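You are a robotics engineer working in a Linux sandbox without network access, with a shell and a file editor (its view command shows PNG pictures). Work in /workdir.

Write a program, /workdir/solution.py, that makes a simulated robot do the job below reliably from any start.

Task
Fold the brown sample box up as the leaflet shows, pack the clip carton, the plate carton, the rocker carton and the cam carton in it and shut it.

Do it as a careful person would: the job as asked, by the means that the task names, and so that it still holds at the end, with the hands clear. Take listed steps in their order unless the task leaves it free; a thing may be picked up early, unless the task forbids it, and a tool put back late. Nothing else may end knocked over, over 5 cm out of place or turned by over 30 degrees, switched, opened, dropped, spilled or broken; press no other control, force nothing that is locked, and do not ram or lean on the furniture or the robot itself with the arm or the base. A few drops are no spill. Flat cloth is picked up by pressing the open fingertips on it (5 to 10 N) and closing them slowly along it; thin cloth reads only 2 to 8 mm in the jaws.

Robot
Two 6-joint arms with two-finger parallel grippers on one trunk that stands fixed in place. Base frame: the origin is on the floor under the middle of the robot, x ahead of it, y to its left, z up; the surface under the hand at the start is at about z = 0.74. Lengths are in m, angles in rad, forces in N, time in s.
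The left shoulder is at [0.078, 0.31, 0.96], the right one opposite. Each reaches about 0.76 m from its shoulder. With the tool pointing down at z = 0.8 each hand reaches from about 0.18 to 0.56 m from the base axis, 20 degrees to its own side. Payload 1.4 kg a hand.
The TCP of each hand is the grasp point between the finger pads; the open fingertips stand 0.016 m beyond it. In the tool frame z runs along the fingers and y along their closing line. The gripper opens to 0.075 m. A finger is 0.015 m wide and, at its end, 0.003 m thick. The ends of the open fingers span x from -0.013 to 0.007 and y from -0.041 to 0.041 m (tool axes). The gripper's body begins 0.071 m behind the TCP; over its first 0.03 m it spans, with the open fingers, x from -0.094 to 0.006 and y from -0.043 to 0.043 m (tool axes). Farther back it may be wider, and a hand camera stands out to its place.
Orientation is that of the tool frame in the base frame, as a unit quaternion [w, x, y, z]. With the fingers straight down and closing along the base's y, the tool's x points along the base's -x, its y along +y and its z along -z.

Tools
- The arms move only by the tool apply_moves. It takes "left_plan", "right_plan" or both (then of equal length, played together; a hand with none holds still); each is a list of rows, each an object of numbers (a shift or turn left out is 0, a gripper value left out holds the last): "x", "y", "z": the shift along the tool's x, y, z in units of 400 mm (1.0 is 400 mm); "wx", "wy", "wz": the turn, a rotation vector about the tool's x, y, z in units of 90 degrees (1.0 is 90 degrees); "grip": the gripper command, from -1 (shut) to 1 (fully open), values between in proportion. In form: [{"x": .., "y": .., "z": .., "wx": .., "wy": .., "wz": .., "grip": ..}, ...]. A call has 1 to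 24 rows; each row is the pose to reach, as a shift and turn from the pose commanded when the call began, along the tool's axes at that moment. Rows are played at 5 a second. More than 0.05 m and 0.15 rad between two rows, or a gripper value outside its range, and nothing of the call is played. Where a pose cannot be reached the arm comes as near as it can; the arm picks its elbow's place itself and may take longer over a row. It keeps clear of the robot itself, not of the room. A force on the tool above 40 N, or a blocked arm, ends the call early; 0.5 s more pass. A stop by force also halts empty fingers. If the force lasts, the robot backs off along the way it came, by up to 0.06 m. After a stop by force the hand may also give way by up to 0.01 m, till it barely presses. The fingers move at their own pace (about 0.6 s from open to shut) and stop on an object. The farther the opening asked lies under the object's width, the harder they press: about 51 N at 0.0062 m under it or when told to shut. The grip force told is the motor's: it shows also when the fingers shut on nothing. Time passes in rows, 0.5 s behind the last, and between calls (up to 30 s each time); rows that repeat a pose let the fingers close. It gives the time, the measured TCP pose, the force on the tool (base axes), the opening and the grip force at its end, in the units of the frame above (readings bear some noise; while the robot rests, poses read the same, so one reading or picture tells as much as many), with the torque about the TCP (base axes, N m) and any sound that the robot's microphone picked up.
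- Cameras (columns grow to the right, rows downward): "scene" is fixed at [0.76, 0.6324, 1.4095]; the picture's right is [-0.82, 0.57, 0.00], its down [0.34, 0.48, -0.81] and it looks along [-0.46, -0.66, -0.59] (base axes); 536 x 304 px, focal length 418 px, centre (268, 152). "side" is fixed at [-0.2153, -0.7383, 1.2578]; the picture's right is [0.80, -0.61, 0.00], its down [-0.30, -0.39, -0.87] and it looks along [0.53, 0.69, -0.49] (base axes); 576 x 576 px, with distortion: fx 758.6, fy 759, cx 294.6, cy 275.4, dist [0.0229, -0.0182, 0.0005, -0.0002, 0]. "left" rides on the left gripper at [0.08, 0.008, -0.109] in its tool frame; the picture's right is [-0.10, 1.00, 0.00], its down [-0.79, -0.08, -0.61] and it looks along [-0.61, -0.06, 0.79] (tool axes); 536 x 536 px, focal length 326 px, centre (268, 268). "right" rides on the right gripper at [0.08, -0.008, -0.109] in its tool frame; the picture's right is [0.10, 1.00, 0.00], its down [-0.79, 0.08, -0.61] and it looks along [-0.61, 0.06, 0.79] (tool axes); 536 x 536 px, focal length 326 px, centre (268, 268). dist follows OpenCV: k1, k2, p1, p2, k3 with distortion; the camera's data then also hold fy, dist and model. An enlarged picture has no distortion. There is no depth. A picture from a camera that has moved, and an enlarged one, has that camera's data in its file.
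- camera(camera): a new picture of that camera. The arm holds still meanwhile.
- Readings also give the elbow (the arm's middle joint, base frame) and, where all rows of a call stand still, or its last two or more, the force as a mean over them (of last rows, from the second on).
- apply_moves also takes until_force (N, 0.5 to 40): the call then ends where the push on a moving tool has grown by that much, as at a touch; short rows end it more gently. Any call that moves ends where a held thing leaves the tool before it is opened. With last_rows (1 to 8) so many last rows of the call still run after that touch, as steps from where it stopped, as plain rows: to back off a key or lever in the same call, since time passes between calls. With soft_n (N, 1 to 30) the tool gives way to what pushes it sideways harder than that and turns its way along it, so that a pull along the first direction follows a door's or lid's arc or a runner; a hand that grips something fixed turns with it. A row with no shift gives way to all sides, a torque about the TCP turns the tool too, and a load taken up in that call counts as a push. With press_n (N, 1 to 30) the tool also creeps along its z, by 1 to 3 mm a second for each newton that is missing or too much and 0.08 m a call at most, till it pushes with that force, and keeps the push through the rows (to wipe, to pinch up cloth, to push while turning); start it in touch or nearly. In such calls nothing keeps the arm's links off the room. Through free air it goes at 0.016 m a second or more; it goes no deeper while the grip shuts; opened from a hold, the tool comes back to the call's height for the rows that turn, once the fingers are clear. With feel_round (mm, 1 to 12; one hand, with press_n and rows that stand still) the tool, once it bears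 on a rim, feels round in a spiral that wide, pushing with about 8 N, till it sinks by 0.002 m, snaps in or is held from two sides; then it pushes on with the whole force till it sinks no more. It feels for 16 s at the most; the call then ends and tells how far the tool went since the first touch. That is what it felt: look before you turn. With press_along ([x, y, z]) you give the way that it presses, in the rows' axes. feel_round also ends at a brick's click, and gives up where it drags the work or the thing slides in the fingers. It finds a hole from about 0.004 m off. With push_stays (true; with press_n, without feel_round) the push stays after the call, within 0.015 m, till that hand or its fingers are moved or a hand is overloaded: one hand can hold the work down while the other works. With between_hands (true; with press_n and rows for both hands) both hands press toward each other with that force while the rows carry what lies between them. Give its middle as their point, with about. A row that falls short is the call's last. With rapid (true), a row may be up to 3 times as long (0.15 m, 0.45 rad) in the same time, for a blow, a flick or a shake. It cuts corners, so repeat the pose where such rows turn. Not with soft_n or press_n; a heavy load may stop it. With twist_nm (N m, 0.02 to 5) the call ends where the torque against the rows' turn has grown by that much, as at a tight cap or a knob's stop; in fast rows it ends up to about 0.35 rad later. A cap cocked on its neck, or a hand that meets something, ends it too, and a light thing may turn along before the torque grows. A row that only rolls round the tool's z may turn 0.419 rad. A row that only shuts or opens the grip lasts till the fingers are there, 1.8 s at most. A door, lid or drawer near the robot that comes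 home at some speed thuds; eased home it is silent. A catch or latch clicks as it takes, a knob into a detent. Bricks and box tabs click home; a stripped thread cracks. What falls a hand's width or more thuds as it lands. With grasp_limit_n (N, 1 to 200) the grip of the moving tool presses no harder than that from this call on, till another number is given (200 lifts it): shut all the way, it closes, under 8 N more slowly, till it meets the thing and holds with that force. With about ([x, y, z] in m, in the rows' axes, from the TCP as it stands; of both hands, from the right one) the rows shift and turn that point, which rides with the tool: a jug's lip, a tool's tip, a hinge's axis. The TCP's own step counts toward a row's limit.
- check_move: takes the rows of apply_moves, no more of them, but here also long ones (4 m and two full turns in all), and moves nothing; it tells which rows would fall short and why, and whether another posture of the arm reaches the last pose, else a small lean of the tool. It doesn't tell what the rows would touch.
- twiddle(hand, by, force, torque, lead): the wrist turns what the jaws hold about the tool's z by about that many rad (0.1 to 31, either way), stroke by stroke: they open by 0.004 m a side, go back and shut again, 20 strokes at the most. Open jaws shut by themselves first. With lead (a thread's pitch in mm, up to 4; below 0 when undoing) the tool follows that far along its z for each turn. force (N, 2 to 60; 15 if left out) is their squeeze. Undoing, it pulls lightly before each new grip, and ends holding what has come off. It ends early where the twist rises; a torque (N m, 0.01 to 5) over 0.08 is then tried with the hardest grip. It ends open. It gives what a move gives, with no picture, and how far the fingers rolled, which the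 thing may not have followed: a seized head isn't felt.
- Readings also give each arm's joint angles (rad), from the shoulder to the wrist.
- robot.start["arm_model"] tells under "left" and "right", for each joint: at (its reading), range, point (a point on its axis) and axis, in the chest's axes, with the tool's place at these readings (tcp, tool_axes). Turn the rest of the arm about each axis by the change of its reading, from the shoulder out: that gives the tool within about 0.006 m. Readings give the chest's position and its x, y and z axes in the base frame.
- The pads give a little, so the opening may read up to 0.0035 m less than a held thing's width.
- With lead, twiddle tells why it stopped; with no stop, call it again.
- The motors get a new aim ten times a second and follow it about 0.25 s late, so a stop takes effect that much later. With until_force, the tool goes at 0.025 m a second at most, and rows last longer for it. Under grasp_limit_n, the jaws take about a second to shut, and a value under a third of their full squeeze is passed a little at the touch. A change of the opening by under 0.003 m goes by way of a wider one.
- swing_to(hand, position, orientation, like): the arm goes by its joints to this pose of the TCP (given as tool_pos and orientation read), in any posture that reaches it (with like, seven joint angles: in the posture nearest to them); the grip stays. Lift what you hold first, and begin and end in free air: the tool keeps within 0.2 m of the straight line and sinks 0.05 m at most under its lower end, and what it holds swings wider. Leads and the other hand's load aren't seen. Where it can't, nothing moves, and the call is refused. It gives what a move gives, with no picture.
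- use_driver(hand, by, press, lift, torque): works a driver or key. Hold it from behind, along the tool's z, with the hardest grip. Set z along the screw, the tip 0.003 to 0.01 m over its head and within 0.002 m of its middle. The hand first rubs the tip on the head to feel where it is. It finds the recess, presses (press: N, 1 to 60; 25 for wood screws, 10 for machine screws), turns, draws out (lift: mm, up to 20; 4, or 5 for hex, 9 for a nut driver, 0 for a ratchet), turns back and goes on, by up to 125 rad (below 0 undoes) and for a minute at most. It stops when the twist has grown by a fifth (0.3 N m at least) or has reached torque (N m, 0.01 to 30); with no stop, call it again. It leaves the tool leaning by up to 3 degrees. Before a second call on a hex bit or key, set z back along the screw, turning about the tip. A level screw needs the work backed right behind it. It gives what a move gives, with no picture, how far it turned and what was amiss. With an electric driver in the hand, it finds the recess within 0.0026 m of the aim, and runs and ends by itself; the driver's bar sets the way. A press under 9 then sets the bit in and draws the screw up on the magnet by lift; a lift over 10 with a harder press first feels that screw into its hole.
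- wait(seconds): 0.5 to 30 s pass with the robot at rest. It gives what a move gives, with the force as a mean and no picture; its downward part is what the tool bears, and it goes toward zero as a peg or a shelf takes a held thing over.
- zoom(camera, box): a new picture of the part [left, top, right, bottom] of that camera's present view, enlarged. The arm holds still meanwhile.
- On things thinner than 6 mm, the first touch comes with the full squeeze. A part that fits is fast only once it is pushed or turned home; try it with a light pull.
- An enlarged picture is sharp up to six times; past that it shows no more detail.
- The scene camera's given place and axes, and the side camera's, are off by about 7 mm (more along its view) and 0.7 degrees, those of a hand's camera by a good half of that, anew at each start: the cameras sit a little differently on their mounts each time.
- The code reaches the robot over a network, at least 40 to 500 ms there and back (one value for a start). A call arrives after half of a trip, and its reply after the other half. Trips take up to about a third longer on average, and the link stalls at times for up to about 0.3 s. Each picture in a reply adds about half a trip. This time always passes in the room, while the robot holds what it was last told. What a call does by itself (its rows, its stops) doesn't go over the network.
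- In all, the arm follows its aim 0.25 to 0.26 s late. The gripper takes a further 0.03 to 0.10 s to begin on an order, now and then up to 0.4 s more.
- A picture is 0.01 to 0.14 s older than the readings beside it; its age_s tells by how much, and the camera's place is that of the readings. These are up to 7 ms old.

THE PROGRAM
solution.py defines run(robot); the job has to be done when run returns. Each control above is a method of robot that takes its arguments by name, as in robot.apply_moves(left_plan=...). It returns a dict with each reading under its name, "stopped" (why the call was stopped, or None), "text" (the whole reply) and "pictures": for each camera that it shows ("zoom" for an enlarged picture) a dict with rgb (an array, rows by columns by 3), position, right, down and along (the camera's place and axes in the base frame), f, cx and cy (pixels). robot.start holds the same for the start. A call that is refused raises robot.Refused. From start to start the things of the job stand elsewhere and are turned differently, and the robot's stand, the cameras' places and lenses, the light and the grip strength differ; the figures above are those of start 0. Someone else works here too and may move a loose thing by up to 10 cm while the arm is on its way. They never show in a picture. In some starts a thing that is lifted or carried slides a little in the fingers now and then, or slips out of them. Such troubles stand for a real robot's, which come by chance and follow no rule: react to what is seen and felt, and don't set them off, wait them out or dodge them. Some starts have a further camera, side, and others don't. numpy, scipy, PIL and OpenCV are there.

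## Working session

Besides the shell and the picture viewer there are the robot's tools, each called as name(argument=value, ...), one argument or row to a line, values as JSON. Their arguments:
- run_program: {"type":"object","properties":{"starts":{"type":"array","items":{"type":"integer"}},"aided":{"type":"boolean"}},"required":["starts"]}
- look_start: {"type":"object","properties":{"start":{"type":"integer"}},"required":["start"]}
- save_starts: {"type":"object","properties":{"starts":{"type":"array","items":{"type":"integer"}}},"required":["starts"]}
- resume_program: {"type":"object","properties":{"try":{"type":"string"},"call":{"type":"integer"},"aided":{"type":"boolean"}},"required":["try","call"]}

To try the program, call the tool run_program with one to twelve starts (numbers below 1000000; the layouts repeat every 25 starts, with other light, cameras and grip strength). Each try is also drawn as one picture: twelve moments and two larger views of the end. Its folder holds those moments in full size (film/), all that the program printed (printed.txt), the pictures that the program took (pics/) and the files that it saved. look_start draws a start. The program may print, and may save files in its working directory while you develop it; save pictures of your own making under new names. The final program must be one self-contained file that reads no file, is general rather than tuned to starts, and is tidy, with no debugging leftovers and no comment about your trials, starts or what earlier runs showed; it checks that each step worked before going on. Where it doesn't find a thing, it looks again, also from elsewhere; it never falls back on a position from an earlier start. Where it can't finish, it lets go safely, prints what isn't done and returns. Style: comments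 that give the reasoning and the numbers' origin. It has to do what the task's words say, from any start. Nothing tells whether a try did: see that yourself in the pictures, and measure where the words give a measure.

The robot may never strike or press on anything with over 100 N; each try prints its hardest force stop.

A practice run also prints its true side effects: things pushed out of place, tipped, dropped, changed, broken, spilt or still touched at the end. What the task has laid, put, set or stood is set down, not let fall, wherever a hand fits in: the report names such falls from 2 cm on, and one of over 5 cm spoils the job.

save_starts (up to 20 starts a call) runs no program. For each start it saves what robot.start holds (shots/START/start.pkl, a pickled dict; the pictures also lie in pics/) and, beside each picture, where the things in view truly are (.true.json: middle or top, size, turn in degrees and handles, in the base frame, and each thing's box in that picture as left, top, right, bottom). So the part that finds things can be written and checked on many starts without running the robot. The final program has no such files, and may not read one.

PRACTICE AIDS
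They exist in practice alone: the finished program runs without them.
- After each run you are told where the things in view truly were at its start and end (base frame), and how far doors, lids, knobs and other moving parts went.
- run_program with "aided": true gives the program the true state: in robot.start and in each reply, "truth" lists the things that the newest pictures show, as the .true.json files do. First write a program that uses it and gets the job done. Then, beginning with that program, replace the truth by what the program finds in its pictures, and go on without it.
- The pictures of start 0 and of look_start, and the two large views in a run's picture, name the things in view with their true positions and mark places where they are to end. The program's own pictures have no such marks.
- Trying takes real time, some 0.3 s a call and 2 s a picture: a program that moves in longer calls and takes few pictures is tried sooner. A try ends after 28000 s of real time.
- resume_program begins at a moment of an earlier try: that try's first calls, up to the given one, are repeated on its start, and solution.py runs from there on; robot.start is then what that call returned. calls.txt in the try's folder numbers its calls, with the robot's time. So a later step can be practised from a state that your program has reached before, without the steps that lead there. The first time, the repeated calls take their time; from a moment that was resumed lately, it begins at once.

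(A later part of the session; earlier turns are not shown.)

```bash
cd /workdir && cat src/40_plan.py && sed -n 1,200p src/60_sight.py
```

```text
# ---------------------------------------------------------------- planning

BEAM = np.array([[-0.2, -0.45, 0.79], [0.16, 0.45, 0.865]])  # the crossbeam that the arms stand on
ROOM_NEEDED, ROOM_WANTED = 0.006, 0.03
ROOM_PER_RAD = 0.2  # to weigh a joint's room to its limit against a distance

BULK = np.r_[0, 9, 10, 14, 23, 24, FINGERS.stop:len(RADII) - 1]  # the balls that matter between the arms

# One way to do a step: its keys by phase, how much less it is liked (in m of room), and what it was made from.
Way = namedtuple("Way", "phases dislike style", defaults=[()])
# What the other hand does meanwhile: its choice of ways to press, during which phases, the box's shape then,
# and the balls that must not meet the box.
Help = namedtuple("Help", "choice phases folds keeps_off", defaults=[ALL_BALLS])
Plan = namedtuple("Plan", "cost room side way helps")
NO_PLAN = Plan(np.inf, -1.0, None, None, [])
Rated = namedtuple("Rated", "ways cost room balls")


def outline_of(way):
    """A few keys that stand for the whole motion, each with the name of its phase."""
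    return [(phase, keys[i]) for phase, keys in way.phases.items()
            for i in sorted({*range(0, len(keys), min(4, max(len(keys) // 2, 1))), len(keys) - 1})]


class Choice:
    """Ways to do the same thing, with the keys that outline them in one array."""

    def __init__(self, ways):
        self.ways, self.dislike = ways, np.array([way.dislike for way in ways])
        self.keys = stacked([stacked([k for _, k in outline_of(way)]) for way in ways])


def between(a, b):
    """The least distance between two arms, for each row of poses of the first against all poses of the second."""
    a, b, radii = a[..., BULK, :], b[..., BULK, :].reshape(-1, 3), RADII[BULK]
    d = (cdist(a.reshape(-1, 3), b) - np.tile(radii, len(b) // len(radii))).min(1)
    return (d.reshape(a.shape[:-1]) - radii).reshape(len(a), -1).min(1)


def tightness(room):
    return np.maximum(ROOM_WANTED - room, 0) ** 2 / ROOM_WANTED + (room < ROOM_NEEDED) * 0.2


def pressing(R, point, place, press, dislike, coming_from=None):
    """The way to press down with the fingertips. The jaws stay ajar, or they would count as gripping."""
    down = key(R, point, place, 4, force=-press * Z)
    coming_from = Z / 2 - R[:, 2] if coming_from is None else coming_from
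    above = down._replace(T=pose(p=coming_from * (65 - place[2] * 2 / 3) * MM) @ down.T, force=np.zeros(3))
    return Way({"above": [above], "down": [down]}, dislike)


@functools.lru_cache
def pins(spots, press=22, leans=(18, 32, 44)):
    """Ways to pin the blank at one of these spots, the first ones best. 22 N withstand 10 N sideways."""
    ways = []
    for camera_side in range(0, 360, 45):
        for lean, toward in [(0, 0), *itertools.product(leans, range(0, 360, 30))]:
            R = facing(camera_side, lean, toward)
            ways += [pressing(R, lowest_corner(R, 4), spot, press, lean * 1e-4 + i * 0.003) for i, spot in enumerate(spots)]
    return Choice(ways)


class Planner:
    """Chooses among ways by the room that they leave to the joints' limits and to all that is in the way."""

    def __init__(self, arms, scene):
        self.arms, self.scene = arms, scene

    def static_room(self, side, centres):
        hand, r = centres[..., :-5, :], RADII[:-5]
        own = np.linalg.norm(hand[..., None, :] - centres[..., None, -2:, :], axis=-1).min(-1) - RADII[-1]
        stand = block_distance(hand, ARM_BASE[side] - 0.1 * Z, ARM_BASE[side] + 0.02 * Z) - 0.065
        room = np.minimum.reduce([own, stand, block_distance(hand, *BEAM), self.scene.ground.distance(hand)]) - r
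        return np.minimum(room.min(-1), (hand[..., 2] - r - TABLE - 0.01)[..., BEHIND_FINGERS].min(-1))

    def rate(self, choice, side, step, box, folds, part):
        """Those ways that one hand can take. Only this part of its balls has to keep off the box."""
        arm, frames = self.arms[side], box @ step.moves
        T = frames[:, None] @ choice.keys.T[:, None]  # by way, frame and key
        q = joints_for(side, T)
        limits = joint_room(q - arm.errors[0])
        fit = np.flatnonzero(limits.min((1, 2)) > 0)
        if not len(fit):
            return Rated([], [], [], [])
        T, keys = T[fit], Key(*(field[fit] for field in choice.keys))
        aims, gaps = np.stack([arm.aim(frame, keys) for frame in frames], 1), keys.gap[:, None]
        centres = balls(side, q[fit], gaps)
        boxes = frames if step.name == "box" else [box] * len(frames)
        local = np.stack([apply(inv(B), centres[:, i, :, part]) for i, B in enumerate(boxes)], 1)
        tips = centres[..., (0, len(FINGER_BALLS)), :]
        rooms = [ROOM_PER_RAD * np.minimum(limits[fit], joint_room(aims)),
                 self.static_room(side, centres),
                 # The robot holds back from itself by the commanded pose, so that one needs room too.
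                 block_distance(balls(side, aims, gaps), *BEAM) - RADII - 0.005,
                 # An arm that is aimed too far from where it stands counts as blocked.
                 0.05 + 0.004 * np.linalg.norm(keys.force, axis=-1).max(1)[:, None, None]
                 - np.linalg.norm((chain(side, aims)[2] - T)[..., :3, 3], axis=-1),
                 3 * (box_distance(local, folds) - RADII[part]),  # the box's place is known best
                 np.where(tips[..., 2] < TABLE + 0.012, self.scene.ground.on_table(tips) - 0.005, 1)]
        rooms = np.array([room.reshape(len(fit), -1).min(1) for room in rooms])
        cost = tightness(rooms).sum(0) + choice.dislike[fit]
        for name, carton in self.scene.cartons.items():
            if name != step.name:
                cost += np.clip(0.006 - carton_distance(centres, RADII, carton).min((1, 2, 3)), 0, 0.015)
        order = [i for i in np.argsort(cost) if rooms[:, i].min() > 0]
        return Rated([choice.ways[i] for i in fit[order]], cost[order], rooms.min(0)[order], centres[order])

    def plan(self, step, box):
        """The best way to do a step if the box lies so, with the other hand's part in it."""
        best = NO_PLAN
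        for side in SIDES:
            own = self.rate(step.choice, side, step, box, step.folds, step.keeps_off)
            helpers = [self.rate(h.choice, OTHER[side], step, box, h.folds, h.keeps_off) for h in step.helps if own.ways]
            if not all(rated.ways for rated in helpers):
                continue
            for way, cost, room, centres in zip(*own):
                if cost + sum(rated.cost[0] for rated in helpers) > best.cost - 0.001:
                    break
                chosen = []
                for h, rated in zip(step.helps, helpers):
                    meanwhile = [h.phases is None or phase in h.phases for phase, _ in outline_of(way)]
                    helper = rated.balls if h.phases else rated.balls[:, :, -1:]  # it may come or go in the middle of the step
                    gaps = np.min([between(helper[:, i], c[meanwhile]) for i, c in enumerate(centres)], 0) - 0.005
                    i = np.argmin(rated.cost + tightness(gaps))
                    cost, room = cost + rated.cost[i] + tightness(gaps[i]), min(room, rated.room[i], gaps[i])
                    chosen.append(rated.ways[i])
                if room > 0 and cost < best.cost:
                    best = Plan(cost, room, side, way, chosen)
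        return best

    def free_room(self, side, q, gap, alone=False):
        """The room of an arm that is to touch nothing; alone, if the other arm will make way."""
        centres = balls(side, q, gap)
        box = box_distance(apply(inv(self.scene.box), centres), self.scene.folds) - RADII
        above = (centres[..., 2] - RADII).min(-1) - TABLE - 0.03
        room = np.minimum.reduce([self.static_room(side, centres), box.min(-1), above])
        return room if alone else np.minimum(room, between(centres, self.arms[OTHER[side]].balls))

    def rests(self, side):
        """Postures high above the table, from the middle to the arm's own side."""
        s = 1 if side == "left" else -1
        poses = [pose(facing(180 + s * turn, lean), ARM_BASE[side] + reach * heading(s * turn) + height * Z)
                 for turn in (-35, -10, 15, 38, 60) for reach, height, lean in ((0.27, 0.0, 8), (0.36, 0.08, 25))]
        return joints_for(side, np.array(poses))

    def route(self, side, goal):
        """Postures to swing through to a goal: straight if that is clear, else by way of higher ones."""
        arm = self.arms[side]
        start = arm.q

        def shifted(q, shift):
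            return joints_for(side, pose(p=shift) @ chain(side, q)[2])

        def room(*stops):
            if any(joint_room(q) < 0.02 for q in stops[1:-1]):
                return -1.0
            legs = [np.linspace(a, b, 3 + int(np.abs(b - a).max() / 0.15)) for a, b in zip(stops, stops[1:])]
            return self.free_room(side, np.vstack([stops[0]] + legs), arm.gap).min()

        def way_out(q):
            """Short straight moves from a tight place toward more room."""
            stops = [q]
            while len(stops) < 4 and room(stops[-1]) < 0.03:
                tries = [shifted(stops[-1], 0.04 * unit(v)) for v in itertools.product((-1, 0, 1), (-1, 0, 1), (0.3, 1.5))]
                tries = [q for q in tries if joint_room(q) > 0.02 and room(stops[-1], q) > room(stops[-1]) - 0.001]
                if not tries:
                    break
                stops.append(max(tries, key=room))
            return stops

        enough = min(0.015, room(start) - 0.003, room(goal) - 0.003)
        for ends in (lambda q: [q], way_out):
            out, back = ends(start), ends(goal)[::-1]
            a, b = out[-1], back[0]
            middles = [[]]
            for height in (0.05, 0.1, 0.16):
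                middles += [[shifted((a + b) / 2, height * Z)], [shifted(a, height * Z), shifted(b, height * Z)]]
            for rest in sorted(self.rests(side), key=lambda q: abs(2 * q[0] - a[0] - b[0])):
                middles += [[rest], [np.r_[rest[:5], a[5]], np.r_[rest[:5], b[5]]]]
            for middle in middles:
                if room(a, *middle, b) >= max(enough, min(0.015, room(a) - 0.003, room(b) - 0.003)):
                    return out[1:] + middle + back
        return None


# ---------------------------------------------------------------- pictures

# Colours are told apart by two ratios that shade leaves alone: warm is ln(red / blue), and green is
# ln(green) less the mean of the other two. Both count from the blue table's, which takes a camera's cast out.
# Grey is then 0.35 warm and the card 0.8; the floor is as warm as the card, but 0.1 less green.
GREY = 0.35
FINGERTIP_ROW, PALM_ROW = 215, 380  # where the hand begins in its own camera's pictures


def ramp(values, low, high):
    return np.clip((values - low) / (high - low), 0, 1)


def sample(image, pixels):
    return ndimage.map_coordinates(image, [pixels[..., 1], pixels[..., 0]], order=1, output=np.float32)


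def fill(mask, pixels, value=1):
    """Paint the convex hull of some pixels."""
    hull = cv2.convexHull(np.clip(pixels * 16, -1e6, 1e6).round().astype(np.int32))
    cv2.fillConvexPoly(mask, hull, value, shift=4)


def sum_over(mask, image):
    return cv2.mean(image, mask)[0] * cv2.countNonZero(mask)


class View:
    """A picture from a hand's camera, with the joint angles at which it was taken."""

    def __init__(self, arm, other, picture):
        self.arm, self.q, self.camera = arm, arm.q, arm.camera_pose(arm.q)
        red, green, blue = cv2.split(np.log(cv2.GaussianBlur(picture["rgb"].astype(np.float32), (0, 0), 0.8) + 6))
        colours = np.array([red - blue, green - (red + blue) / 2, (red + green + blue) / 3])
        palm = np.median(colours[:, 440:500, 150:400], axis=(1, 2))
        table = np.abs(colours[0] - palm[0] + 0.42) < 0.2
        reference = np.median(colours[:, table], axis=1) if table.sum() > 5000 else palm + (-GREY, 0.04, 1)
        self.warm, self.green, self.light = colours - reference[:, None, None].astype(np.float32)
        self.free = self.unhidden(other)
        card = ramp(self.warm, 0.5, 0.65) * ramp(self.warm, 1.5, 1.3) * ramp(abs(self.green - 0.04), 0.12, 0.08)
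        self.card = (2 * card - 1) * self.free
        self.table = (abs(self.warm) < 0.17) & (abs(self.green) < 0.07) & (self.light > -0.9)
        self.label = (self.warm > 0.15) & (self.warm < 0.6) & (abs(self.green + 0.03) < 0.15)

    def ridges(self):
        """How sharply the light changes: above 0 at a cut edge of the card, which shows its dark flutes."""
        steepness = np.sqrt(cv2.GaussianBlur(np.square(np.gradient(self.light)).sum(0), (0, 0), 1.8))
        return (1.5 * np.tanh((steepness / 0.08) ** 1.5 / 1.5) - 0.4) * cv2.erode(self.free, np.ones((5, 5)))

    def coloured(self, carton):
        return CARTON_COLOURS[carton](self.warm, self.green) & (self.free > 0)

    def sees(self, points):
        pixels, depths = self.arm.project(self.camera, points)
        return (sample(self.free, pixels) > 0.99) & (depths > 0.05) & (unit(self.camera[:3, 3] - points)[:, 2] > 0.45)

    def pixels(self, points):
        return self.arm.project(self.camera, points)[0]

    def unhidden(self, other):
        """1 where the robot doesn't hide the table."""
        free, own = np.ones(self.warm.shape, np.uint8), self.arm.balls
        free[PALM_ROW:] = 0
        ring = np.array([heading(angle)[:2] for angle in range(0, 360, 30)])
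        blots = [(own[finger], RADII[finger] + 0.004) for finger in np.arange(FINGERS.stop).reshape(2, -1)]
        blots += [(centre[None], radius + 0.015) for centre, radius in [*zip(other.balls, RADII), *zip(own[-6:], RADII[-6:])]]
        for centres, radii in blots:
            pixels, depths = self.arm.project(self.camera, centres)
            if depths.min() > 0.03:
                fill(free, (pixels[:, None] + (self.arm.focal * radii / depths)[:, None, None] * ring).reshape(-1, 2), 0)
        beam = np.array(list(itertools.product(*np.linspace(*BEAM, 12).T)))
        pixels, depths = self.arm.project(self.camera, beam)
        if depths.max() > 0.03:
            fill(free, pixels[depths > 0.03], 0)
        return free

    def silhouette(self, solids, fine=1):
        """A mask of some convex solids, with so many cells to a pixel."""
        mask = np.zeros(np.multiply(self.free.shape, fine), np.uint8)
        for corners in solids:
            fill(mask, (self.pixels(corners) + 0.5) * fine - 0.5)
        return mask

    def covered(self, evidence, solids):
        """The sum of some evidence over what these solids would cover."""
        return sum_over(self.silhouette(solids), evidence)

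    def offset(self, solids, reach):
        """By how many pixels, up to reach, the card lies off these solids."""
        padded = np.pad(self.card[::2, ::2], reach // 2)
        scores = cv2.matchTemplate(padded, self.silhouette(solids)[::2, ::2].astype(np.float32), cv2.TM_CCORR)
        return 2.0 * (np.array(cv2.minMaxLoc(scores)[3]) - reach // 2)

    def match(self, box, folds, reach, shift=0):
        """Find the box's outline against the table, within reach pixels of where it is expected.

        Returns which of the EDGES were found, the pixels where, and the outline's normals there.
        """
        pixels, ahead = np.moveaxis(self.pixels(np.vstack(folded(box, folds, EDGES))).reshape(-1, 2, 2), 1, 0)
        normals, mask = unit(ahead - pixels)[:, ::-1] * (1, -1), self.silhouette(folded(box, folds), 4)
        beside = np.array([sample(mask, (pixels + 0.5 + d * normals) * 4 - 0.5) for d in (-5, -0.4, 0.4, 5)]) > 0.5
        outward = beside[:2].any(0).astype(int) - beside[2:].any(0)
        which = np.flatnonzero(outward)
        pixels, normals = pixels[which] + shift, normals[which] * outward[which, None]
        steps = np.arange(-reach - 4, reach + 4.1, 0.5)
        across = pixels[:, None] + steps[:, None] * normals[:, None]
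        warm, card = sample(self.warm, across), sample(self.card, across)
        i = np.arange(8, len(steps) - 8)
        plain = (card[:, i - 8] > 0) & (card[:, i - 5] > 0) & (card[:, i + 8] < -0.9) & (warm[:, i + 8] < 0.25)
        crossing = plain & (warm[:, i] >= 0.45) & (warm[:, i + 1] < 0.45)
        found = np.flatnonzero(crossing.any(1))
        j = i[np.where(crossing, np.abs(steps[i]), np.inf).argmin(1)][found]
        distance = steps[j] + 0.5 * (warm[found, j] - 0.45) / (warm[found, j] - warm[found, j + 1])
        return which[found], pixels[found] + distance[:, None] * normals[found], normals[found]


def rim_points(box, folds):
    return np.vstack(folded(box, folds, EDGES))[::2]


def misfit(views, matches, points):
    """How many pixels these rim points lie off the places where they were found."""
    return np.concatenate([dot(view.pixels(points[which]) - pixels, normals)
                           for view, (which, pixels, normals) in zip(views, matches)])


def adjust(residuals, start, expected, spread, scale):
    """Robust least squares for numbers that are known beforehand to within a spread.

    Neighbouring edge points err alike, so about nine of them count as one measurement good to scale pixels.
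    Returns the numbers and the spread that they have afterwards.
    """
    x = (start - expected) / spread
    for _ in range(2):
        r = residuals(expected + x * spread)
        J = np.array([(residuals(expected + (x + step) * spread) - r) / 0.01 for step in 0.01 * np.eye(len(x))]).T
        change = np.zeros(len(x))
        for width in scale * np.array((8, 4, 2, 1.5, 1.5, 1.5)):
            weighted = J.T / (1 + ((r + J @ change) / width) ** 2) / (9 * scale ** 2)
            covariance = inv(weighted @ J + np.eye(len(x)))
            change = -covariance @ (weighted @ r + x)
        x = x + change
    return expected + x * spread, spread * np.sqrt(np.diag(covariance))


def calibrate(arms, views, matches, box, scale):
    """Fit both arms' errors and the flat blank's place to its outline in many views. Returns that place."""
    def residuals(numbers):
        for arm, errors in zip(arms.values(), numbers[3:].reshape(2, 4, 6)):
            arm.set_errors(errors)
            own = [view for view in views if view.arm is arm]
            for view, camera in zip(own, arm.camera_pose(np.array([view.q for view in own]))):
                view.camera = camera
        return misfit(views, matches, apply(on_table(*numbers[:3]), rim))

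    rim = rim_points(np.eye(4), FLAT)
    start = np.r_[place_of(box), np.ravel([arm.errors for arm in arms.values()])]
    best, _ = adjust(residuals, start, np.r_[start[:3], np.tile(USUAL_ERRORS.ravel(), 2)],
                     np.r_[0.05, 0.05, 10, np.tile(ERROR_SPREAD.ravel(), 2)], scale)
    residuals(best)
    return on_table(*best[:3])


# ---------------------------------------------------------------- the table from above

CELL, CORNER = 0.005, np.array([-0.2, -0.9])
CELLS = np.moveaxis(np.indices((260, 370)), 0, -1) * CELL + CORNER


def from_above(views, image_of, height=0.0):
    """The mean of the views' images of a level plane, as a map of CELLS, and where any has that plane in clear sight."""
    points = np.c_[CELLS.reshape(-1, 2), np.full(CELLS.size // 2, TABLE + height)]
    seen = [view.sees(points) for view in views]
    total = sum(sample(np.float32(image_of(view)), view.pixels(points)) * sight for view, sight in zip(views, seen))
    return np.float32(total / np.maximum(sum(seen), 1)).reshape(CELLS.shape[:2]), sum(seen).reshape(CELLS.shape[:2]) > 0


def cells_of(points):
    """Where points lie in such a map, as its column and row."""
    return ((points[..., :2] - CORNER) / CELL)[..., ::-1]


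def footprint(solids):
    mask = np.zeros(CELLS.shape[:2], np.uint8)
    for corners in solids:
        fill(mask, cells_of(corners))
    return mask > 0


def distance_to(mask):
    return ndimage.distance_transform_edt(~mask) * CELL if mask.any() else np.ones(mask.shape)


def patches_of(mask, cells):
    """The connected parts of a mask that have so many cells at least."""
    labels, _ = ndimage.label(mask)
    return [labels == i for i, size in enumerate(np.bincount(labels.ravel())) if i and size >= cells]
```

```bash
cd /workdir && sed -n 200,340p src/60_sight.py && cat src/65_scene.py
```

```text
def find_box(views, folds, yaws):
    """Where the box's shape covers the most card, and the share of that shape which is seen to be card."""
    card, best = from_above(views, lambda view: view.card, 0.005)[0], (-1, None)
    for yaw in yaws:
        shape = footprint(folded(on_table(*CELLS[65, 65], yaw), folds))[:131, :131]
        rim = (distance_to(shape) < 0.02) & ~shape
        scores = cv2.filter2D(card, -1, shape - 0.5 * rim, borderType=cv2.BORDER_CONSTANT) / (shape.sum() + 0.5 * rim.sum())
        if scores.max() > best[0]:
            best = scores.max(), on_table(*CELLS.reshape(-1, 2)[scores.argmax()], yaw)
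    return best[::-1]


class Unknown:
    """Stands for the ground until it has been seen: anything ahead may be as tall as the leaflet."""

    @staticmethod
    def distance(points):
        return np.maximum(points[..., 2] - TABLE - Ground.LEAFLET_HEIGHT, 0.3 - points[..., 0])


class Ground:
    """The table's outline and the things on it that are to stay as they are."""

    LEAFLET_HEIGHT, LEAFLET_LEAN, CLUTTER_HEIGHT = 0.27, 33, 0.035

    def __init__(self, views, box, own_things):
        share, seen = from_above(views, lambda view: view.table)
        table = ndimage.binary_opening(share > 0.25, iterations=2)
        outline = footprint([CELLS[sum(patches_of(table, 150), np.zeros_like(table))]])
        self.inside = distance_to(~outline) - distance_to(outline)
        foreign = (self.inside > 0.015) & seen & (distance_to(footprint(own_things)) > 0.02)
        clutter = foreign & (share < 0.3)
        large = sorted(patches_of(clutter, 400), key=lambda patch: cdist(CELLS[patch], [box[:2, 3]]).min())
        # Small shiny things mirror the table's colour, and show by their edges alone.
        plain, _ = from_above(views, lambda view: cv2.dilate(view.ridges, np.ones((3, 3))) < 0, 0.005)
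        small = foreign & (plain < 0.4) & (distance_to(sum(large, np.zeros_like(table))) > 0.03)
        clutter = sum(patches_of(small, 5), clutter)
        self.to_clutter, self.to_tall = distance_to(clutter), distance_to(sum(large[1:], np.zeros_like(table)))
        self.leaflets = [self.foot_of(CELLS[patch], box) for patch in large[:1]]

    @staticmethod
    def foot_of(cells, box):
        """The frame and the length of the leaflet's foot: its longest straight border that faces the box."""
        feet = []
        for angle in range(-90, 90):
            behind, along = ((cells - box[:2, 3]) @ heading(a)[:2] for a in (angle, angle + 90))
            border = along[behind < behind.min() + 0.02]
            middle = (behind.min(), (border.min() + border.max()) / 2, 0)
            feet.append((len(border) * (behind.min() > 0), on_table(*box[:2, 3], angle) @ pose(p=middle), np.ptp(border)))
        return max(feet, key=lambda foot: foot[0])[1:]

    def on_table(self, points):
        """How far points lie inside the table's outline."""
        return sample(self.inside, cells_of(points))

    def clearance(self, points):
        """How far points on the table lie from all that stands on it."""
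        return sample(self.to_clutter, cells_of(points))

    def distance(self, points):
        """How far points in the air lie from it. The leaflet leans back; other large things count as upright."""
        height = points[..., 2] - TABLE
        distance = np.minimum(np.maximum(self.clearance(points), height - self.CLUTTER_HEIGHT),
                              np.maximum(sample(self.to_tall, cells_of(points)), height - self.LEAFLET_HEIGHT))
        for foot, length in self.leaflets:
            x, y, _ = np.moveaxis(apply(inv(foot), points), -1, 0)
            before = height * sin(self.LEAFLET_LEAN) - x * cos(self.LEAFLET_LEAN)
            beside, above = abs(y) - length / 2 - 0.01, height - self.LEAFLET_HEIGHT
            distance = np.minimum(distance, np.maximum.reduce([before, beside, above]))
        return distance


# ---------------------------------------------------------------- the cartons

CARTON_COLOURS = {
    "clip carton": lambda warm, green: (warm > 1.25) & (green > 0.22),  # yellow
    "plate carton": lambda warm, green: (warm < -0.27) & (green < 0.08),  # blue
    "rocker carton": lambda warm, green: (warm > 0.9) & (green < -0.28),  # red
    "cam carton": lambda warm, green: (warm < 0.5) & (green > 0.17),  # green
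}


def climb(score, start, steps, rounds):
    """The numbers near a start that score best, by ever finer steps along each."""
    best, value = np.array(start, float), score(start)
    for fineness in 0.5 ** np.arange(rounds).repeat(2):
        for step in np.vstack([np.diag(steps), -np.diag(steps)]) * fineness:
            while (better := score(best + step)) > value:
                best, value = best + step, better
    return best, value


def hulls_of(mask):
    """The convex hulls of a mask's patches, with those that nearly touch taken as one."""
    labels, hulls = ndimage.label(ndimage.maximum_filter(mask, 5))[0] * mask, np.zeros(mask.shape, np.uint8)
    for i in np.flatnonzero(np.bincount(labels.ravel())[1:] > 20) + 1:
        fill(hulls, np.argwhere(labels == i)[:, ::-1])
    return hulls


def fit_carton(views, name, near):
    """How well a carton of this colour matches the views near a point (1 at best), and its pose."""
    def corners(place, swollen=1):
        return [apply(on_table(*place), CARTON_CORNERS * swollen)]

    def score(place):
        return sum(view.covered(image, corners(place)) for view, image in zip(views, evidence))

    views = [view for view in views if view.sees(corners((*near, 0))[0]).mean() > 0.7]
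    views = sorted(views, key=lambda view: np.linalg.norm(view.camera[:3, 3] - (*near, TABLE)))[:4]
    if not views:
        return 0.0, None
    hulls = [hulls_of(view.coloured(name)) for view in views]
    # The label's coloured border is too thin to show from afar, so white beside a hull counts nearly as much.
    evidence = [np.float32(np.where(hull, 1, np.where(view.label, 0.8, -1))) * view.free for view, hull in zip(views, hulls)]
    place, _ = max((climb(score, (*near, yaw), (0.008, 0.008, 12), 5) for yaw in range(0, 180, 45)), key=lambda fit: fit[1])
    area = sum(view.covered(view.free, corners(place)) for view in views) + 1
    own, around = (sum(view.covered(hull, corners(place, swollen)) for view, hull in zip(views, hulls))
                   for swollen in (1, (1.6, 1.8, 1)))
    return min(score(place) - 2 * (around - own), 1.5 * own) / area, on_table(*place)


def spots_of(views, name):
    """Places on the table that show a carton's colour, the nearest to the robot first."""
    likely = ndimage.gaussian_filter(from_above(views, lambda view: view.coloured(name), CARTON[2] / 2 * MM)[0], 3)
    return sorted(CELLS[(likely > 0.1) & (likely == ndimage.maximum_filter(likely, 15))], key=np.linalg.norm)


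def find_carton(views, name, near=None):
    """The pose of a carton, wherever these views show it or else near an earlier pose; None if they don't."""
    fits = [fit_carton(views, name, spot) for spot in spots_of(views, name)
            if near is None or np.linalg.norm(spot - near[:2, 3]) < 0.13]
    return max(fits + [(0.52, None)], key=lambda fit: fit[0])[1]
# ---------------------------------------------------------------- looking

def lookouts(arm):
    """Some thousand postures from which a hand's camera looks down at the table."""
    low, high = (-1.3, -0.6, 0.6, math.pi - 1.1, -0.8, -1.9), (1.3, 1.3, 2.7, math.pi + 0.5, 0.8, 1.9)
    q = np.random.default_rng(0).uniform(low, high, (30000, 6))
    q[:, 3] -= q[:, 1] + q[:, 2]  # what was drawn is the hand's whole pitch
    x, _, z = chain(arm.side, q)[2][:, :3, 3].T
    return q[(joint_room(q) > 0.1) & (x > 0.2) & (z > TABLE + 0.1) & (z < TABLE + 0.42)]


class Scene:
    """What is known of the things on the table."""

    def __init__(self):
        self.ground, self.box, self.folds, self.cartons = Unknown, on_table(0.4, 0, 0), dict(FLAT), {}

    @property
    def packed(self):
        """The cartons that lie in the box, with their poses in its frame."""
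        local = {name: inv(self.box) @ carton for name, carton in self.cartons.items()}
        return {name: T for name, T in local.items() if is_locked(self.folds) and abs(T[:2, 3]).max() < HALF_BASE * MM}

    @property
    def missing(self):
        return [name for name in CARTON_COLOURS if name not in self.cartons]

    @property
    def shape(self):
        return Shape(numbers_of(self.box, self.folds))

    def move_box(self, box):
        self.cartons.update({name: box @ T for name, T in self.packed.items()})
        self.box = box


class Eyes:
    """Takes the hands' cameras to where they see best, and keeps the scene up to date."""

    def __init__(self, mover):
        self.mover, self.arms, self.scene = mover, mover.arms, mover.scene
        self.lookouts = {side: lookouts(arm) for side, arm in self.arms.items()}
        self.alarmed = False

    def picture(self, side):
        picture = self.mover.rig.call("camera", camera=side)["pictures"][side]
        return View(self.arms[side], self.arms[OTHER[side]], picture)

    def in_sight(self, side, points):
        """For each lookout: which points it has in the clear part of its picture, and where its camera is."""
        arm = self.arms[side]
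        cameras = arm.camera_pose(self.lookouts[side])
        pixels, depths = arm.project(cameras, points)
        aside, row = abs(pixels[..., 0] - arm.centre[0]), pixels[..., 1]
        steep = unit(cameras[:, None, :3, 3] - points)[..., 2] > 0.5
        return (depths > 0.1) & (aside < 255) & (row > 12) & (row < FINGERTIP_ROW + aside / 4) & steep, cameras[:, :3, 3]

    def look_from(self, side, merits, target=None):
        """A view from the best lookout that the arm can get to."""
        postures = self.lookouts[side][np.argsort(-merits)[:1500]]
        postures = postures[self.mover.planner.free_room(side, postures, FULL_GAP, alone=True) > 0.025]
        for q in postures[:20]:
            try:
                needed = balls(side, np.linspace(self.arms[side].q, q, 5)[1:], FULL_GAP)
                if target is not None:
                    needed = np.vstack([needed, needed[-1:] + 0.7 * (target - needed[-1, 0])])
                self.mover.make_room(OTHER[side], needed)
                self.mover.swing(side, q)
                return self.picture(side)
            except Setback:
                self.mover.let_go()
        raise Setback(f"the {side} camera can't get a view")

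    def survey(self):
        """Views that together cover all within reach."""
        spots = np.array([(x, y, TABLE) for x in np.arange(0.2, 0.9, 0.05) for y in np.arange(-0.7, 0.75, 0.05)])
        spots = spots[np.hypot(spots[:, 0], np.maximum(abs(spots[:, 1]) - 0.25, 0)) < 0.87]
        views, wanted = [], np.ones(len(spots))
        for side in SIDES * 3:
            self.mover.rig.set_grip(side, 4)
            sight = self.in_sight(side, spots)[0]
            views.append(self.look_from(side, sight @ wanted))
            wanted *= 1 - 0.8 * sample(views[-1].free, views[-1].pixels(spots))
        return views

    def align(self, views, matches):
        """Take the newest views into the calibration, first roughly and then ever more finely."""
        scene, new = self.scene, views[len(matches):]
        for reach in (24, 12, 5, 3):
            shifts = [view.offset(folded(scene.box, FLAT), 80) if reach == 24 else 0 for view in new]
            found = [view.match(scene.box, FLAT, reach, shift) for view, shift in zip(new, shifts)]
            scene.box = calibrate(self.arms, views, matches + found, scene.box, reach / 6)
        matches += found

    def calibrating_views(self):
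        """Find the blank, and learn the arms' errors from many views of it."""
        scene, views, matches = self.scene, self.survey(), []
        scene.box, share = find_box(views, FLAT, range(-180, 180, 6))
        if share < 0.3:
            raise Setback("the blank is not in sight")
        self.align(views, matches)
        scene.ground = Ground(views, scene.box, folded(scene.box, FLAT))
        rim = np.vstack(folded(scene.box, FLAT))[::3]
        for side in SIDES:
            sight, places = self.in_sight(side, rim[rim[:, 0] > 0.17])
            good = np.minimum(sight.mean(1), 0.6) * 20 - 10 * np.maximum(places[:, 2] - TABLE - 0.3, 0)
            for _ in range(10):
                # The less a posture is like the earlier ones, the more it tells.
                novelty = cdist(self.lookouts[side], [view.q for view in views if view.arm.side == side], "seuclidean",
                                V=self.lookouts[side].var(0)).min(1)
                views.append(self.look_from(side, good + novelty))
                self.align(views, matches)
        scene.box = calibrate(self.arms, views, [view.match(scene.box, FLAT, 3) for view in views], scene.box, 0.5)
        if sum(scene.shape.doubt(view) > 0.2 for view in views) > 1:
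            raise Setback("the views of the blank disagree; it may have been moved")
        return views

    def get_bearings(self):
        scene = self.scene
        for arm in self.arms.values():
            arm.set_errors(USUAL_ERRORS)
        views = self.calibrating_views()
        scene.cartons = {name: carton for name in CARTON_COLOURS if (carton := find_carton(views, name)) is not None}
        for name in scene.missing:
            self.search_for(name)
        own_things = folded(scene.box, FLAT) + [apply(carton, 1.4 * CARTON_CORNERS) for carton in scene.cartons.values()]
        scene.ground = Ground(views, scene.box, own_things)

    def views_of(self, points, most):
        """Ever more views of some points, each from another direction."""
        middle, views = points.mean(0), []
        sights = {side: self.in_sight(side, points) for side in SIDES}
        while len(views) < most:
            merits = {}
            for side, (sight, places) in sights.items():
                directions, earlier = unit(places - middle), [-Z] + [unit(view.camera[:3, 3] - middle) for view in views]
                novelty = np.minimum(cdist(directions, earlier).min(1), 0.7)
                effort = 8 * np.linalg.norm(places - middle, axis=1) + 0.2 * abs(self.lookouts[side] - self.arms[side].q).max(1)
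                merits[side] = 10 * sight.mean(1) + 4 * novelty + 2 * directions[:, 2] - effort
            side = max(SIDES, key=lambda side: merits[side].max())
            views.append(self.look_from(side, merits[side], middle))
            yield views

    def look_at_box(self, guesses, unsure):
        """Look from ever more sides until the box's place and the angles of the unsure panels are known."""
        scene = self.scene
        corners = dict(zip(PANELS, scene.shape.placed(SLABS)))
        points = np.vstack([own[::4] for own in corners.values()] + [corners[name] for name in unsure[:1] * 4])
        guesses = [numbers_of(scene.box, scene.folds), *guesses]
        enough = np.r_[0.0012, 0.0012, 0.5, [2.5 if name in unsure[:1] else np.inf for name in PANELS]]
        for views in itertools.islice(self.views_of(points[points[:, 0] > BEAM[1, 0]], 5), 1, None):
            numbers, spread = fit_shape(views, guesses, unsure)
            shape = Shape(numbers)
            doubt = np.mean([shape.doubt(view) for view in views])
            if doubt < 0.08 and (spread < enough).all():
                break
            if doubt > 0.08:
                guesses += [numbers, numbers_of(find_box(views, shape.folds, numbers[2] + np.arange(-60, 61, 6))[0], shape.folds)]
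                unsure = list(dict.fromkeys(unsure + loose(shape.folds)))
        if doubt > 0.25:
            scene.move_box(find_box(self.survey(), scene.folds, range(-180, 180, 6))[0])
            raise Setback("the box doesn't look as it should")
        scene.move_box(shape.box)
        scene.folds = shape.folds
        self.note_cartons(views)

    def note_cartons(self, views):
        """Bring up to date the loose cartons that these views show, and forget those whose places are bare."""
        cartons = self.scene.cartons
        for name in cartons.keys() - self.scene.packed.keys():
            found, spot = find_carton(views, name, cartons[name]), apply(cartons[name], CARTON_CORNERS * (0.6, 0.6, 1))
            if found is not None:
                cartons[name] = found
            elif any(view.sees(spot).all() and sample(np.float32(view.table), view.pixels(spot)).mean() > 0.6 for view in views):
                self.look_at_carton(name)

    def look_at_carton(self, name, *other_places):
        """Look for a carton where it should be, then at the other places, then everywhere."""
        for near in (self.scene.cartons[name], *other_places):
            for views in self.views_of(apply(near, CARTON_CORNERS * (3, 4, 1)), 3):
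                if (found := find_carton(views[-1:], name, near)) is not None:
                    self.scene.cartons[name] = found
                    return
        del self.scene.cartons[name]
        self.search_for(name)

    def search_for(self, name):
        """Look over the whole table, and closer at whatever has a carton's colour."""
        for spot in spots_of(self.survey(), name)[:4]:
            near = on_table(*spot, 0)
            for views in self.views_of(apply(near, CARTON_CORNERS * (3, 4, 1)), 2):
                if (found := find_carton(views, name, near)) is not None:
                    self.scene.cartons[name] = found
                    return

    def confirm(self, side, name):
        """With a hand just above its work: whether the box and the carton that is named still lie as was seen."""
        scene, view = self.scene, self.picture(side)
        if name in scene.cartons:
            carton, found = scene.cartons[name], find_carton([view], name, scene.cartons[name])
            if found is None:
                raise Setback(f"the {name} is gone")
            scene.cartons[name] = found
            return apart(carton, found)[0] < 0.004 and abs(wrap(place_of(found)[2] - place_of(carton)[2], 180)) < 8
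        shape = Shape(refine([view], numbers_of(scene.box, scene.folds), np.r_[0.008, 0.008, 2, [0.01] * len(PANELS)], (14, 6, 3))[0])
        alarmed = apart(shape.box, scene.box)[0] > 0.011 or shape.doubt(view) > 0.15
        # A second alarm right after the box was looked at again is this one view's fault.
        self.alarmed = alarmed and not self.alarmed
        if self.alarmed:
            raise Setback("the box has been moved")
        return True
```

```bash
cd /workdir && cat exp/dev.py exp/aid.py exp/x.py exp/y.py t44.py t40.py res.py ed.py; cp -r src old/src_v6
```

```text
import pickle,time,traceback
TXT=open('texts.txt','w'); LOG=open('log.txt','w'); PK=open('shots.pkl','wb')
np.set_printoptions(precision=3,suppress=True,linewidth=200)
def log(*a):
    print(' '.join(map(str,a)).replace("'",'').replace('right ','R').replace('left ','L').replace('np.float64','').replace(' carton','').replace('. ',' ').replace('.]',']'),file=LOG); LOG.flush()
TRUTH={}; NOW=[0]; CALLS=[0]; TAG=['']; JOB=[]
_call=Rig.call
def take(r):
    NOW[0]=r.get('time',NOW[0])
    for t in r.get('truth',[]): TRUTH[t['name'].replace('brown sample box','').strip()]=dict(t,t=NOW[0])
def dump(**d): pickle.dump(d,PK); PK.flush()
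def state(): s=JOB[0].scene; return dict(box=s.box,folds=dict(s.folds),cartons=dict(s.cartons))
def call(self,name,**a):
    try: r=_call(self,name,**a)
    except Setback as e: log('  REFUSED',e,a.get('hand'),*[x.q.round(2) for x in self.arms.values()],np.round(a.get('like',0),2)); raise
    CALLS[0]+=1; take(r)
    print(CALLS[0],name,r['text'],file=TXT,flush=True)
    for l in r['text'].split('\n'):
        if not l.startswith(('left_','right_','time','chest','taken','left joints','right joints','stops so')) and 'times; it has' not in l: log('  NOTE',l[:160])
    if r.get('pictures') and a['camera'] in SIDES:
        dump(kind='shot',cam=a['camera'],pic=r['pictures'][a['camera']],read={h:(x.q,x.gap) for h,x in self.arms.items()},truth=dict(TRUTH),t=NOW[0],tag=TAG[0],call=CALLS[0],**state())
    return r
Rig.call=call
def angles(age=0): return {k:v['now'] for k,v in TRUTH.items() if 'now' in v and v['t']>=NOW[0]-age}
def true_box():
    b=TRUTH['']; return on_table(*b['centre'][:2],b['yaw']-180)
SEEN={}
def changes(A,SEEN=SEEN,tol=2.5):
    d={k:round(v) for k,v in A.items() if abs(v-SEEN.get(k,0))>tol}; SEEN.update(d); return d
FIXED={}
def zoom(job,cam,at=(0,0,30),size=0.35):
    rig=job.mover.rig
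    if cam not in FIXED: FIXED[cam]=rig.call('camera',camera=cam)['pictures'][cam]
    c=FIXED[cam]; p=apply(job.scene.box,np.array(at)*MM)
    d=np.array([c['right'],c['down'],c['along']])@(p-c['position']); u,v=c['cx']+c['f']*d[0]/d[2],c['cy']+c['f']*d[1]/d[2]
    H,W=c['rgb'].shape[:2]; b=min(H/2,c['f']*size/2/d[2]); a=b*W/H
    u=np.clip(u,a,W-a); v=np.clip(v,b,H-b)
    rig.call('zoom',camera=cam,box=[int(u-a),int(v-b),int(u+a),int(v+b)])
FILM={}; PHASE=['']
def ints(v): return ','.join(str(int(round(x))) for x in v)
def state_of(h,side,k):
    arm=h.rig.arms[side]; Bi=inv(h.frame)
    return f'err {ints((apply(Bi@arm.pose,k.at)-apply(k.T,k.at))/MM)} gap {arm.gap:.0f}/{k.gap:.0f} sq {arm.squeeze:.0f} F {ints(Bi[:3,:3]@arm.force)}'
def slid(h):
    if '' not in TRUTH or TRUTH['']['t']<NOW[0]: return ''
    d=place_of(inv(h.frame)@GAUGE[0]@true_box())*(1e3,1e3,1); return 'box '+ints(d) if abs(d).max()>2.5 else ''
_go=Hands.go
def go(self,phase,*a,**k):
    PHASE[0]=phase; _go(self,phase,*a,**k); more=''
    f=FILM.get(type(self.step).__name__+'.'+phase)
    if f: zoom(JOB[0],*f); more=changes(angles(),PHASE_SEEN,1.5); more=f'{more} {slid(self)}'
    log(f'    {phase}:',state_of(self,self.side,self.plan.way.phases[phase][-1]),more)
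Hands.go=go; PHASE_SEEN={}
def describe(w):
    R=list(w.phases.values())[1][0].T; return f'cam {bearing(R[:,0]):.0f} lean {math.acos(-R[2,2]*.99999)/DEG:.0f}>{bearing(-R[:,2]):.0f} x{R[0,3]/MM:.0f}'
def pl(T): return ints(place_of(T)*(1000,1000,1))
_attempt=Job.attempt; _perform=Hands.perform
def perform(self):
    PHASE[0]='approach'
    try: r=_perform(self)
    except Setback as e: log('  SETBACK',PHASE[0],str(e)[:90]); raise
    if not r: log('  REPLAN')
    return r
Hands.perform=perform
def attempt(self,step,plan):
    to=self.scene.box@step.moves[-1] if step.name=='box' else self.scene.box@step.target if hasattr(step,'target') else None
    log(f'#{CALLS[0]} {type(step).__name__} {step.name} {plan.side[0]}{plan.room/MM:.0f}',describe(plan.way),'|',*map(describe,plan.helps),'' if to is None else 'to '+pl(to))
    dump(kind='step',type=type(step).__name__,name=step.name,result=step.result,call=CALLS[0],**state()); TAG[0]=step.name
    _attempt(self,step,plan); s=self.scene
    log('  =>',pl(s.cartons[step.name]) if step.name in s.cartons else pl(s.box),changes(s.folds),extra(self))
def extra(job):
    if '' not in TRUTH: return ''
    s=job.scene; d=(place_of(s.box)-place_of(GAUGE[0]@true_box()))*(1e3,1e3,1); d[2]=wrap(d[2]); A=angles(12)
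    bad={k:round(v) for k,v in A.items() if abs(v-s.folds[k])>4.5 and k not in hidden(s.folds)}
    return (f'OFF {ints(d)} ' if TRUTH['']['t']>NOW[0]-12 and (np.hypot(*d[:2])>5.5 or abs(d[2])>1.5) else '')+(f'TRUE {bad}' if bad else '')
Job.attempt=attempt
_bearings=Eyes.get_bearings
def bearings(self):
    _bearings(self); dump(kind='cal',errors={h:a.errors for h,a in self.arms.items()},ground=vars(self.scene.ground),**state()); log('box',pl(self.scene.box),{n:pl(c) for n,c in self.scene.cartons.items()})
    if '' in TRUTH: GAUGE[0]=pose(p=self.scene.box[:3,3]-true_box()[:3,3])
Eyes.get_bearings=bearings; GAUGE=[np.eye(4)]
_run=run; _init=Job.__init__; _print=print; _work=Job.work; _fit=fit_shape
def init(self,robot): _init(self,robot); JOB.append(self)
Job.__init__=init
def work(self):
    try: _work(self)
    except Setback as e: log('WORK',e); raise
Job.work=work
def fit_shape(views,guesses,unsure):
    n,left=_fit(views,guesses,unsure); log(f'    look {len(views)}:',[round(Shape(n).doubt(v),2) for v in views],(left[:3]*(1e3,1e3,1)).round(1),[(round(n[3+i]),round(left[3+i],1)) for i in map(list(PANELS).index,unsure[:3])]); return n,left
EXTRA=[0]
class Enough(Exception): pass
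def run(robot):
    if not all(h in robot.start.get('pictures',{}) for h in SIDES):
        pics={}
        for h in SIDES: r=robot.camera(camera=h); pics[h]=r['pictures'][h]
        robot.start.update(robot.wait(seconds=0.5)); robot.start['pictures']=pics; EXTRA[0]=3
    take(robot.start); dump(kind='start',start=robot.start); t=time.time()
    try: _run(robot)
    except Enough as e: log('GAVE UP',e)
    except Exception: log(traceback.format_exc())
    log(f'end {NOW[0]:.0f}s real {time.time()-t:.0f}s calls {CALLS[0]}')
COUNT={}; T0=time.time(); BUDGET=[3300]
_attempt2=Job.attempt
def attempt2(self,step,plan):
    k=(type(step).__name__,step.name); COUNT[k]=COUNT.get(k,0)+1
    if COUNT[k]>{'Pinch':10,'Slide':10,'Shift':8,'Carry':8,'Drag':6,'Shut':3,'Roll':3}.get(k[0],4) or time.time()-T0>BUDGET[0]: raise Enough(f'too many {k}')
    _attempt2(self,step,plan)
Job.attempt=attempt2

for p in 'Roll.raise Roll.over Roll.tuck Roll.shut Shut.wings Shut.catch Shut.curl Shut.tuck Shut.enter Shut.home Shut.leave'.split(): FILM[p]=('scene',(0,0,40),0.3)
_go2=Hands.go
def go2(self,phase,*a,**k):
    _go2(self,phase,*a,**k)
    if isinstance(self.step,Shut) and 'Shut.'+phase in FILM and '' in TRUTH:
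        Bi=inv(true_box()); c=apply(Bi,TRUTH['lid']['centre'])/MM; l=TRUTH['lid']['now']; f=TRUTH['lid flap']['now']
        b=min(np.arange(30,100,.5),key=lambda b:np.linalg.norm(lid_point(b,l,71.5)-c[1:]))
        a=self.rig.arms[self.side]; T=inv(GAUGE[0]@true_box())@a.pose; tips=sorted(apply(T,np.array([(7,s*a.gap/2,TIP) for s in(1,-1)])*MM)/MM,key=lambda p:p[1])
        log(f'        b {b:.0f} T {b+l:.0f} f {f:.0f} edge',ints(lid_point(b,l,LID+36.5*cos(f),36.5*sin(f))),'end',ints(lid_point(b,l,LID)),'tips',*[ints(t[1:]) for t in tips],f'tilt {math.atan2(-T[1,2],-T[2,2])/DEG:.0f}')
Hands.go=go2

_attempt3=Job.attempt
def attempt3(self,step,plan):
    if 'wing' in step.name or isinstance(step,Ear) or COUNT.get(('Shut','lid'),0)>=1: raise Enough('next')
    _attempt3(self,step,plan)
Job.attempt=attempt3
Job.finish=lambda self: None
Job.MOST_SETBACKS=1
"""t44.py run:call ...: draw the ground map, with the box, cartons and free places"""
from t40 import *
ims=[]
for a in sys.argv[1:]:
    run,call=a.split(':'); P=load(run,int(call)); s=P.scene; L=Layout(P)
    xs,ys=np.meshgrid(np.arange(.9,.0,-.003),np.arange(.7,-.7,-.003),indexing='ij'); pts=np.stack([xs,ys,0*xs+TABLE],-1)
    im=np.zeros(xs.shape+(3,),np.uint8); im[s.ground.on_table(pts)>0]=(120,90,60); im[s.ground.clearance(pts)<=0.001]=(0,0,160)
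    for h,c in((.02,(0,90,220)),(.1,(0,200,255))): im[s.ground.distance(pts+h*Z)<=0.001]=c
    px=lambda p:np.int32(np.c_[(.7-p[:,1])/.003,(.9-p[:,0])/.003])
    for c in folded(s.box,s.folds): cv2.polylines(im,[px(c[:len(c)//2])],True,(255,255,255))
    for T in s.cartons.values(): cv2.polylines(im,[px(apply(T,CARTON_CORNERS[:4]))],True,(0,255,0))
    F=L.BOX_PLACES[L.is_free(L.BOX_PLACES)]; print(a,len(F),{k:round(v) for k,v in s.folds.items() if v>2} if len(sys.argv)==2 else '')
    for p in px(F[:,:3,3]): im[p[1],p[0]]=(255,0,255)
    ims.append(im)
ims+=[ims[0]*0]*(len(ims)%2); cv2.imwrite('v/m.png',np.vstack([np.hstack(ims[i:i+2]) for i in range(0,len(ims),2)]))
"""t40.py run call: plan the next fold from the state at that call"""
from off import *
import time
def load(run,call):
    for r in records(run):
        if r['kind']=='start': arms={h:Arm(h,r['start']) for h in SIDES}
        if r['kind']=='cal':
            [arms[h].set_errors(r['errors'][h]) for h in SIDES]; g=Ground.__new__(Ground); vars(g).update(r['ground'])
        if r.get('call',1e9)<=call: S=r
        if r.get('call',0)>call: break
    s=Scene(); s.ground,s.box,s.folds,s.cartons=g,S['box'],S['folds'],S['cartons']; return Planner(arms,s)
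def describe(w):
    R=list(w.phases.values())[1][0].T; return f'cam {bearing(R[:,0]):.0f} lean {math.acos(-R[2,2]*.99999)/DEG:.0f}>{bearing(-R[:,2]):.0f} x{R[0,3]/MM:.0f} y{R[1,3]/MM:.0f}'
def show(step,p): print(type(step).__name__,step.name,p.side,round(p.room/MM),*([describe(p.way),'|',*map(describe,p.helps)] if p.way else []))
if __name__=='__main__':
  for a in sys.argv[1:]:
    run,call=a.split(':'); P=load(run,int(call)); step=next_fold(P.scene.folds,dict.fromkeys(FLAT,3)); t=time.time(); p=P.plan(step,P.scene.box); show(step,p)
    for side,w in [(p.side,p.way)]+[(OTHER[p.side],h) for h in p.helps] if p.way else []:
        print('   ',max((round(np.linalg.norm((chain(side,P.arms[side].aim(P.scene.box,k))[2]-P.scene.box@k.T)[:3,3])/MM),round(np.linalg.norm(k.force)),ph) for ph,k in outline_of(w)),end='')
    print()
"""res.py run:call ...: write exp/state.py with what the program knew at those calls; picked by the robot's time"""
from off import *
import base64,zlib
ALL={}
for a in sys.argv[1:]:
    run,call=a.split(':'); call=int(call); S={'call':call}
    for r in records(run):
        if r['kind']=='cal': S['errors']=r['errors']; S['ground']={k:np.float16(np.minimum(v,.2)) if isinstance(v,np.ndarray) else v for k,v in r['ground'].items()}
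        if r.get('call',1e9)<=call: S.update({k:r[k] for k in('box','folds','cartons')})
    t=[float(l.split()[1]) for l in open(f'runs/{run}/calls.txt') if l.split()[0]==str(call)][0]; ALL[t]=S; print(a,t)
open('exp/state.py','w').write(f'''import base64,zlib
STATES=pickle.loads(zlib.decompress(base64.b64decode({base64.b64encode(zlib.compress(pickle.dumps(ALL)))!r})))
def _bearings(self):
    STATE=STATES[min(STATES,key=lambda t:abs(t-NOW[0]))]
    s=self.scene; s.box,s.folds,s.cartons=STATE['box'],STATE['folds'],STATE['cartons']; s.ground=Ground.__new__(Ground); CALLS[0]=STATE['call']+EXTRA[0]; SEEN.update(s.folds); PHASE_SEEN.update(s.folds)
    vars(s.ground).update({{k:np.float32(v) if isinstance(v,np.ndarray) else v for k,v in STATE['ground'].items()}})
    for h,a in self.arms.items(): a.set_errors(STATE['errors'][h])
''')
"""small edit helpers"""
def sub(p,a,b):
    p='/workdir/src/'+p if '/' not in p else p; s=open(p).read(); assert s.count(a)==1,(p,s.count(a),a[:70]); open(p,'w').write(s.replace(a,b))
def span(p,a,z,b):
    """replace from a up to (not including) z; z=None: to the end"""
    p='/workdir/src/'+p if '/' not in p else p; s=open(p).read(); assert s.count(a)==1,(p,s.count(a),a[:70]); i=s.index(a); j=len(s) if z is None else s.index(z,i+1); open(p,'w').write(s[:i]+b+s[j:])
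```

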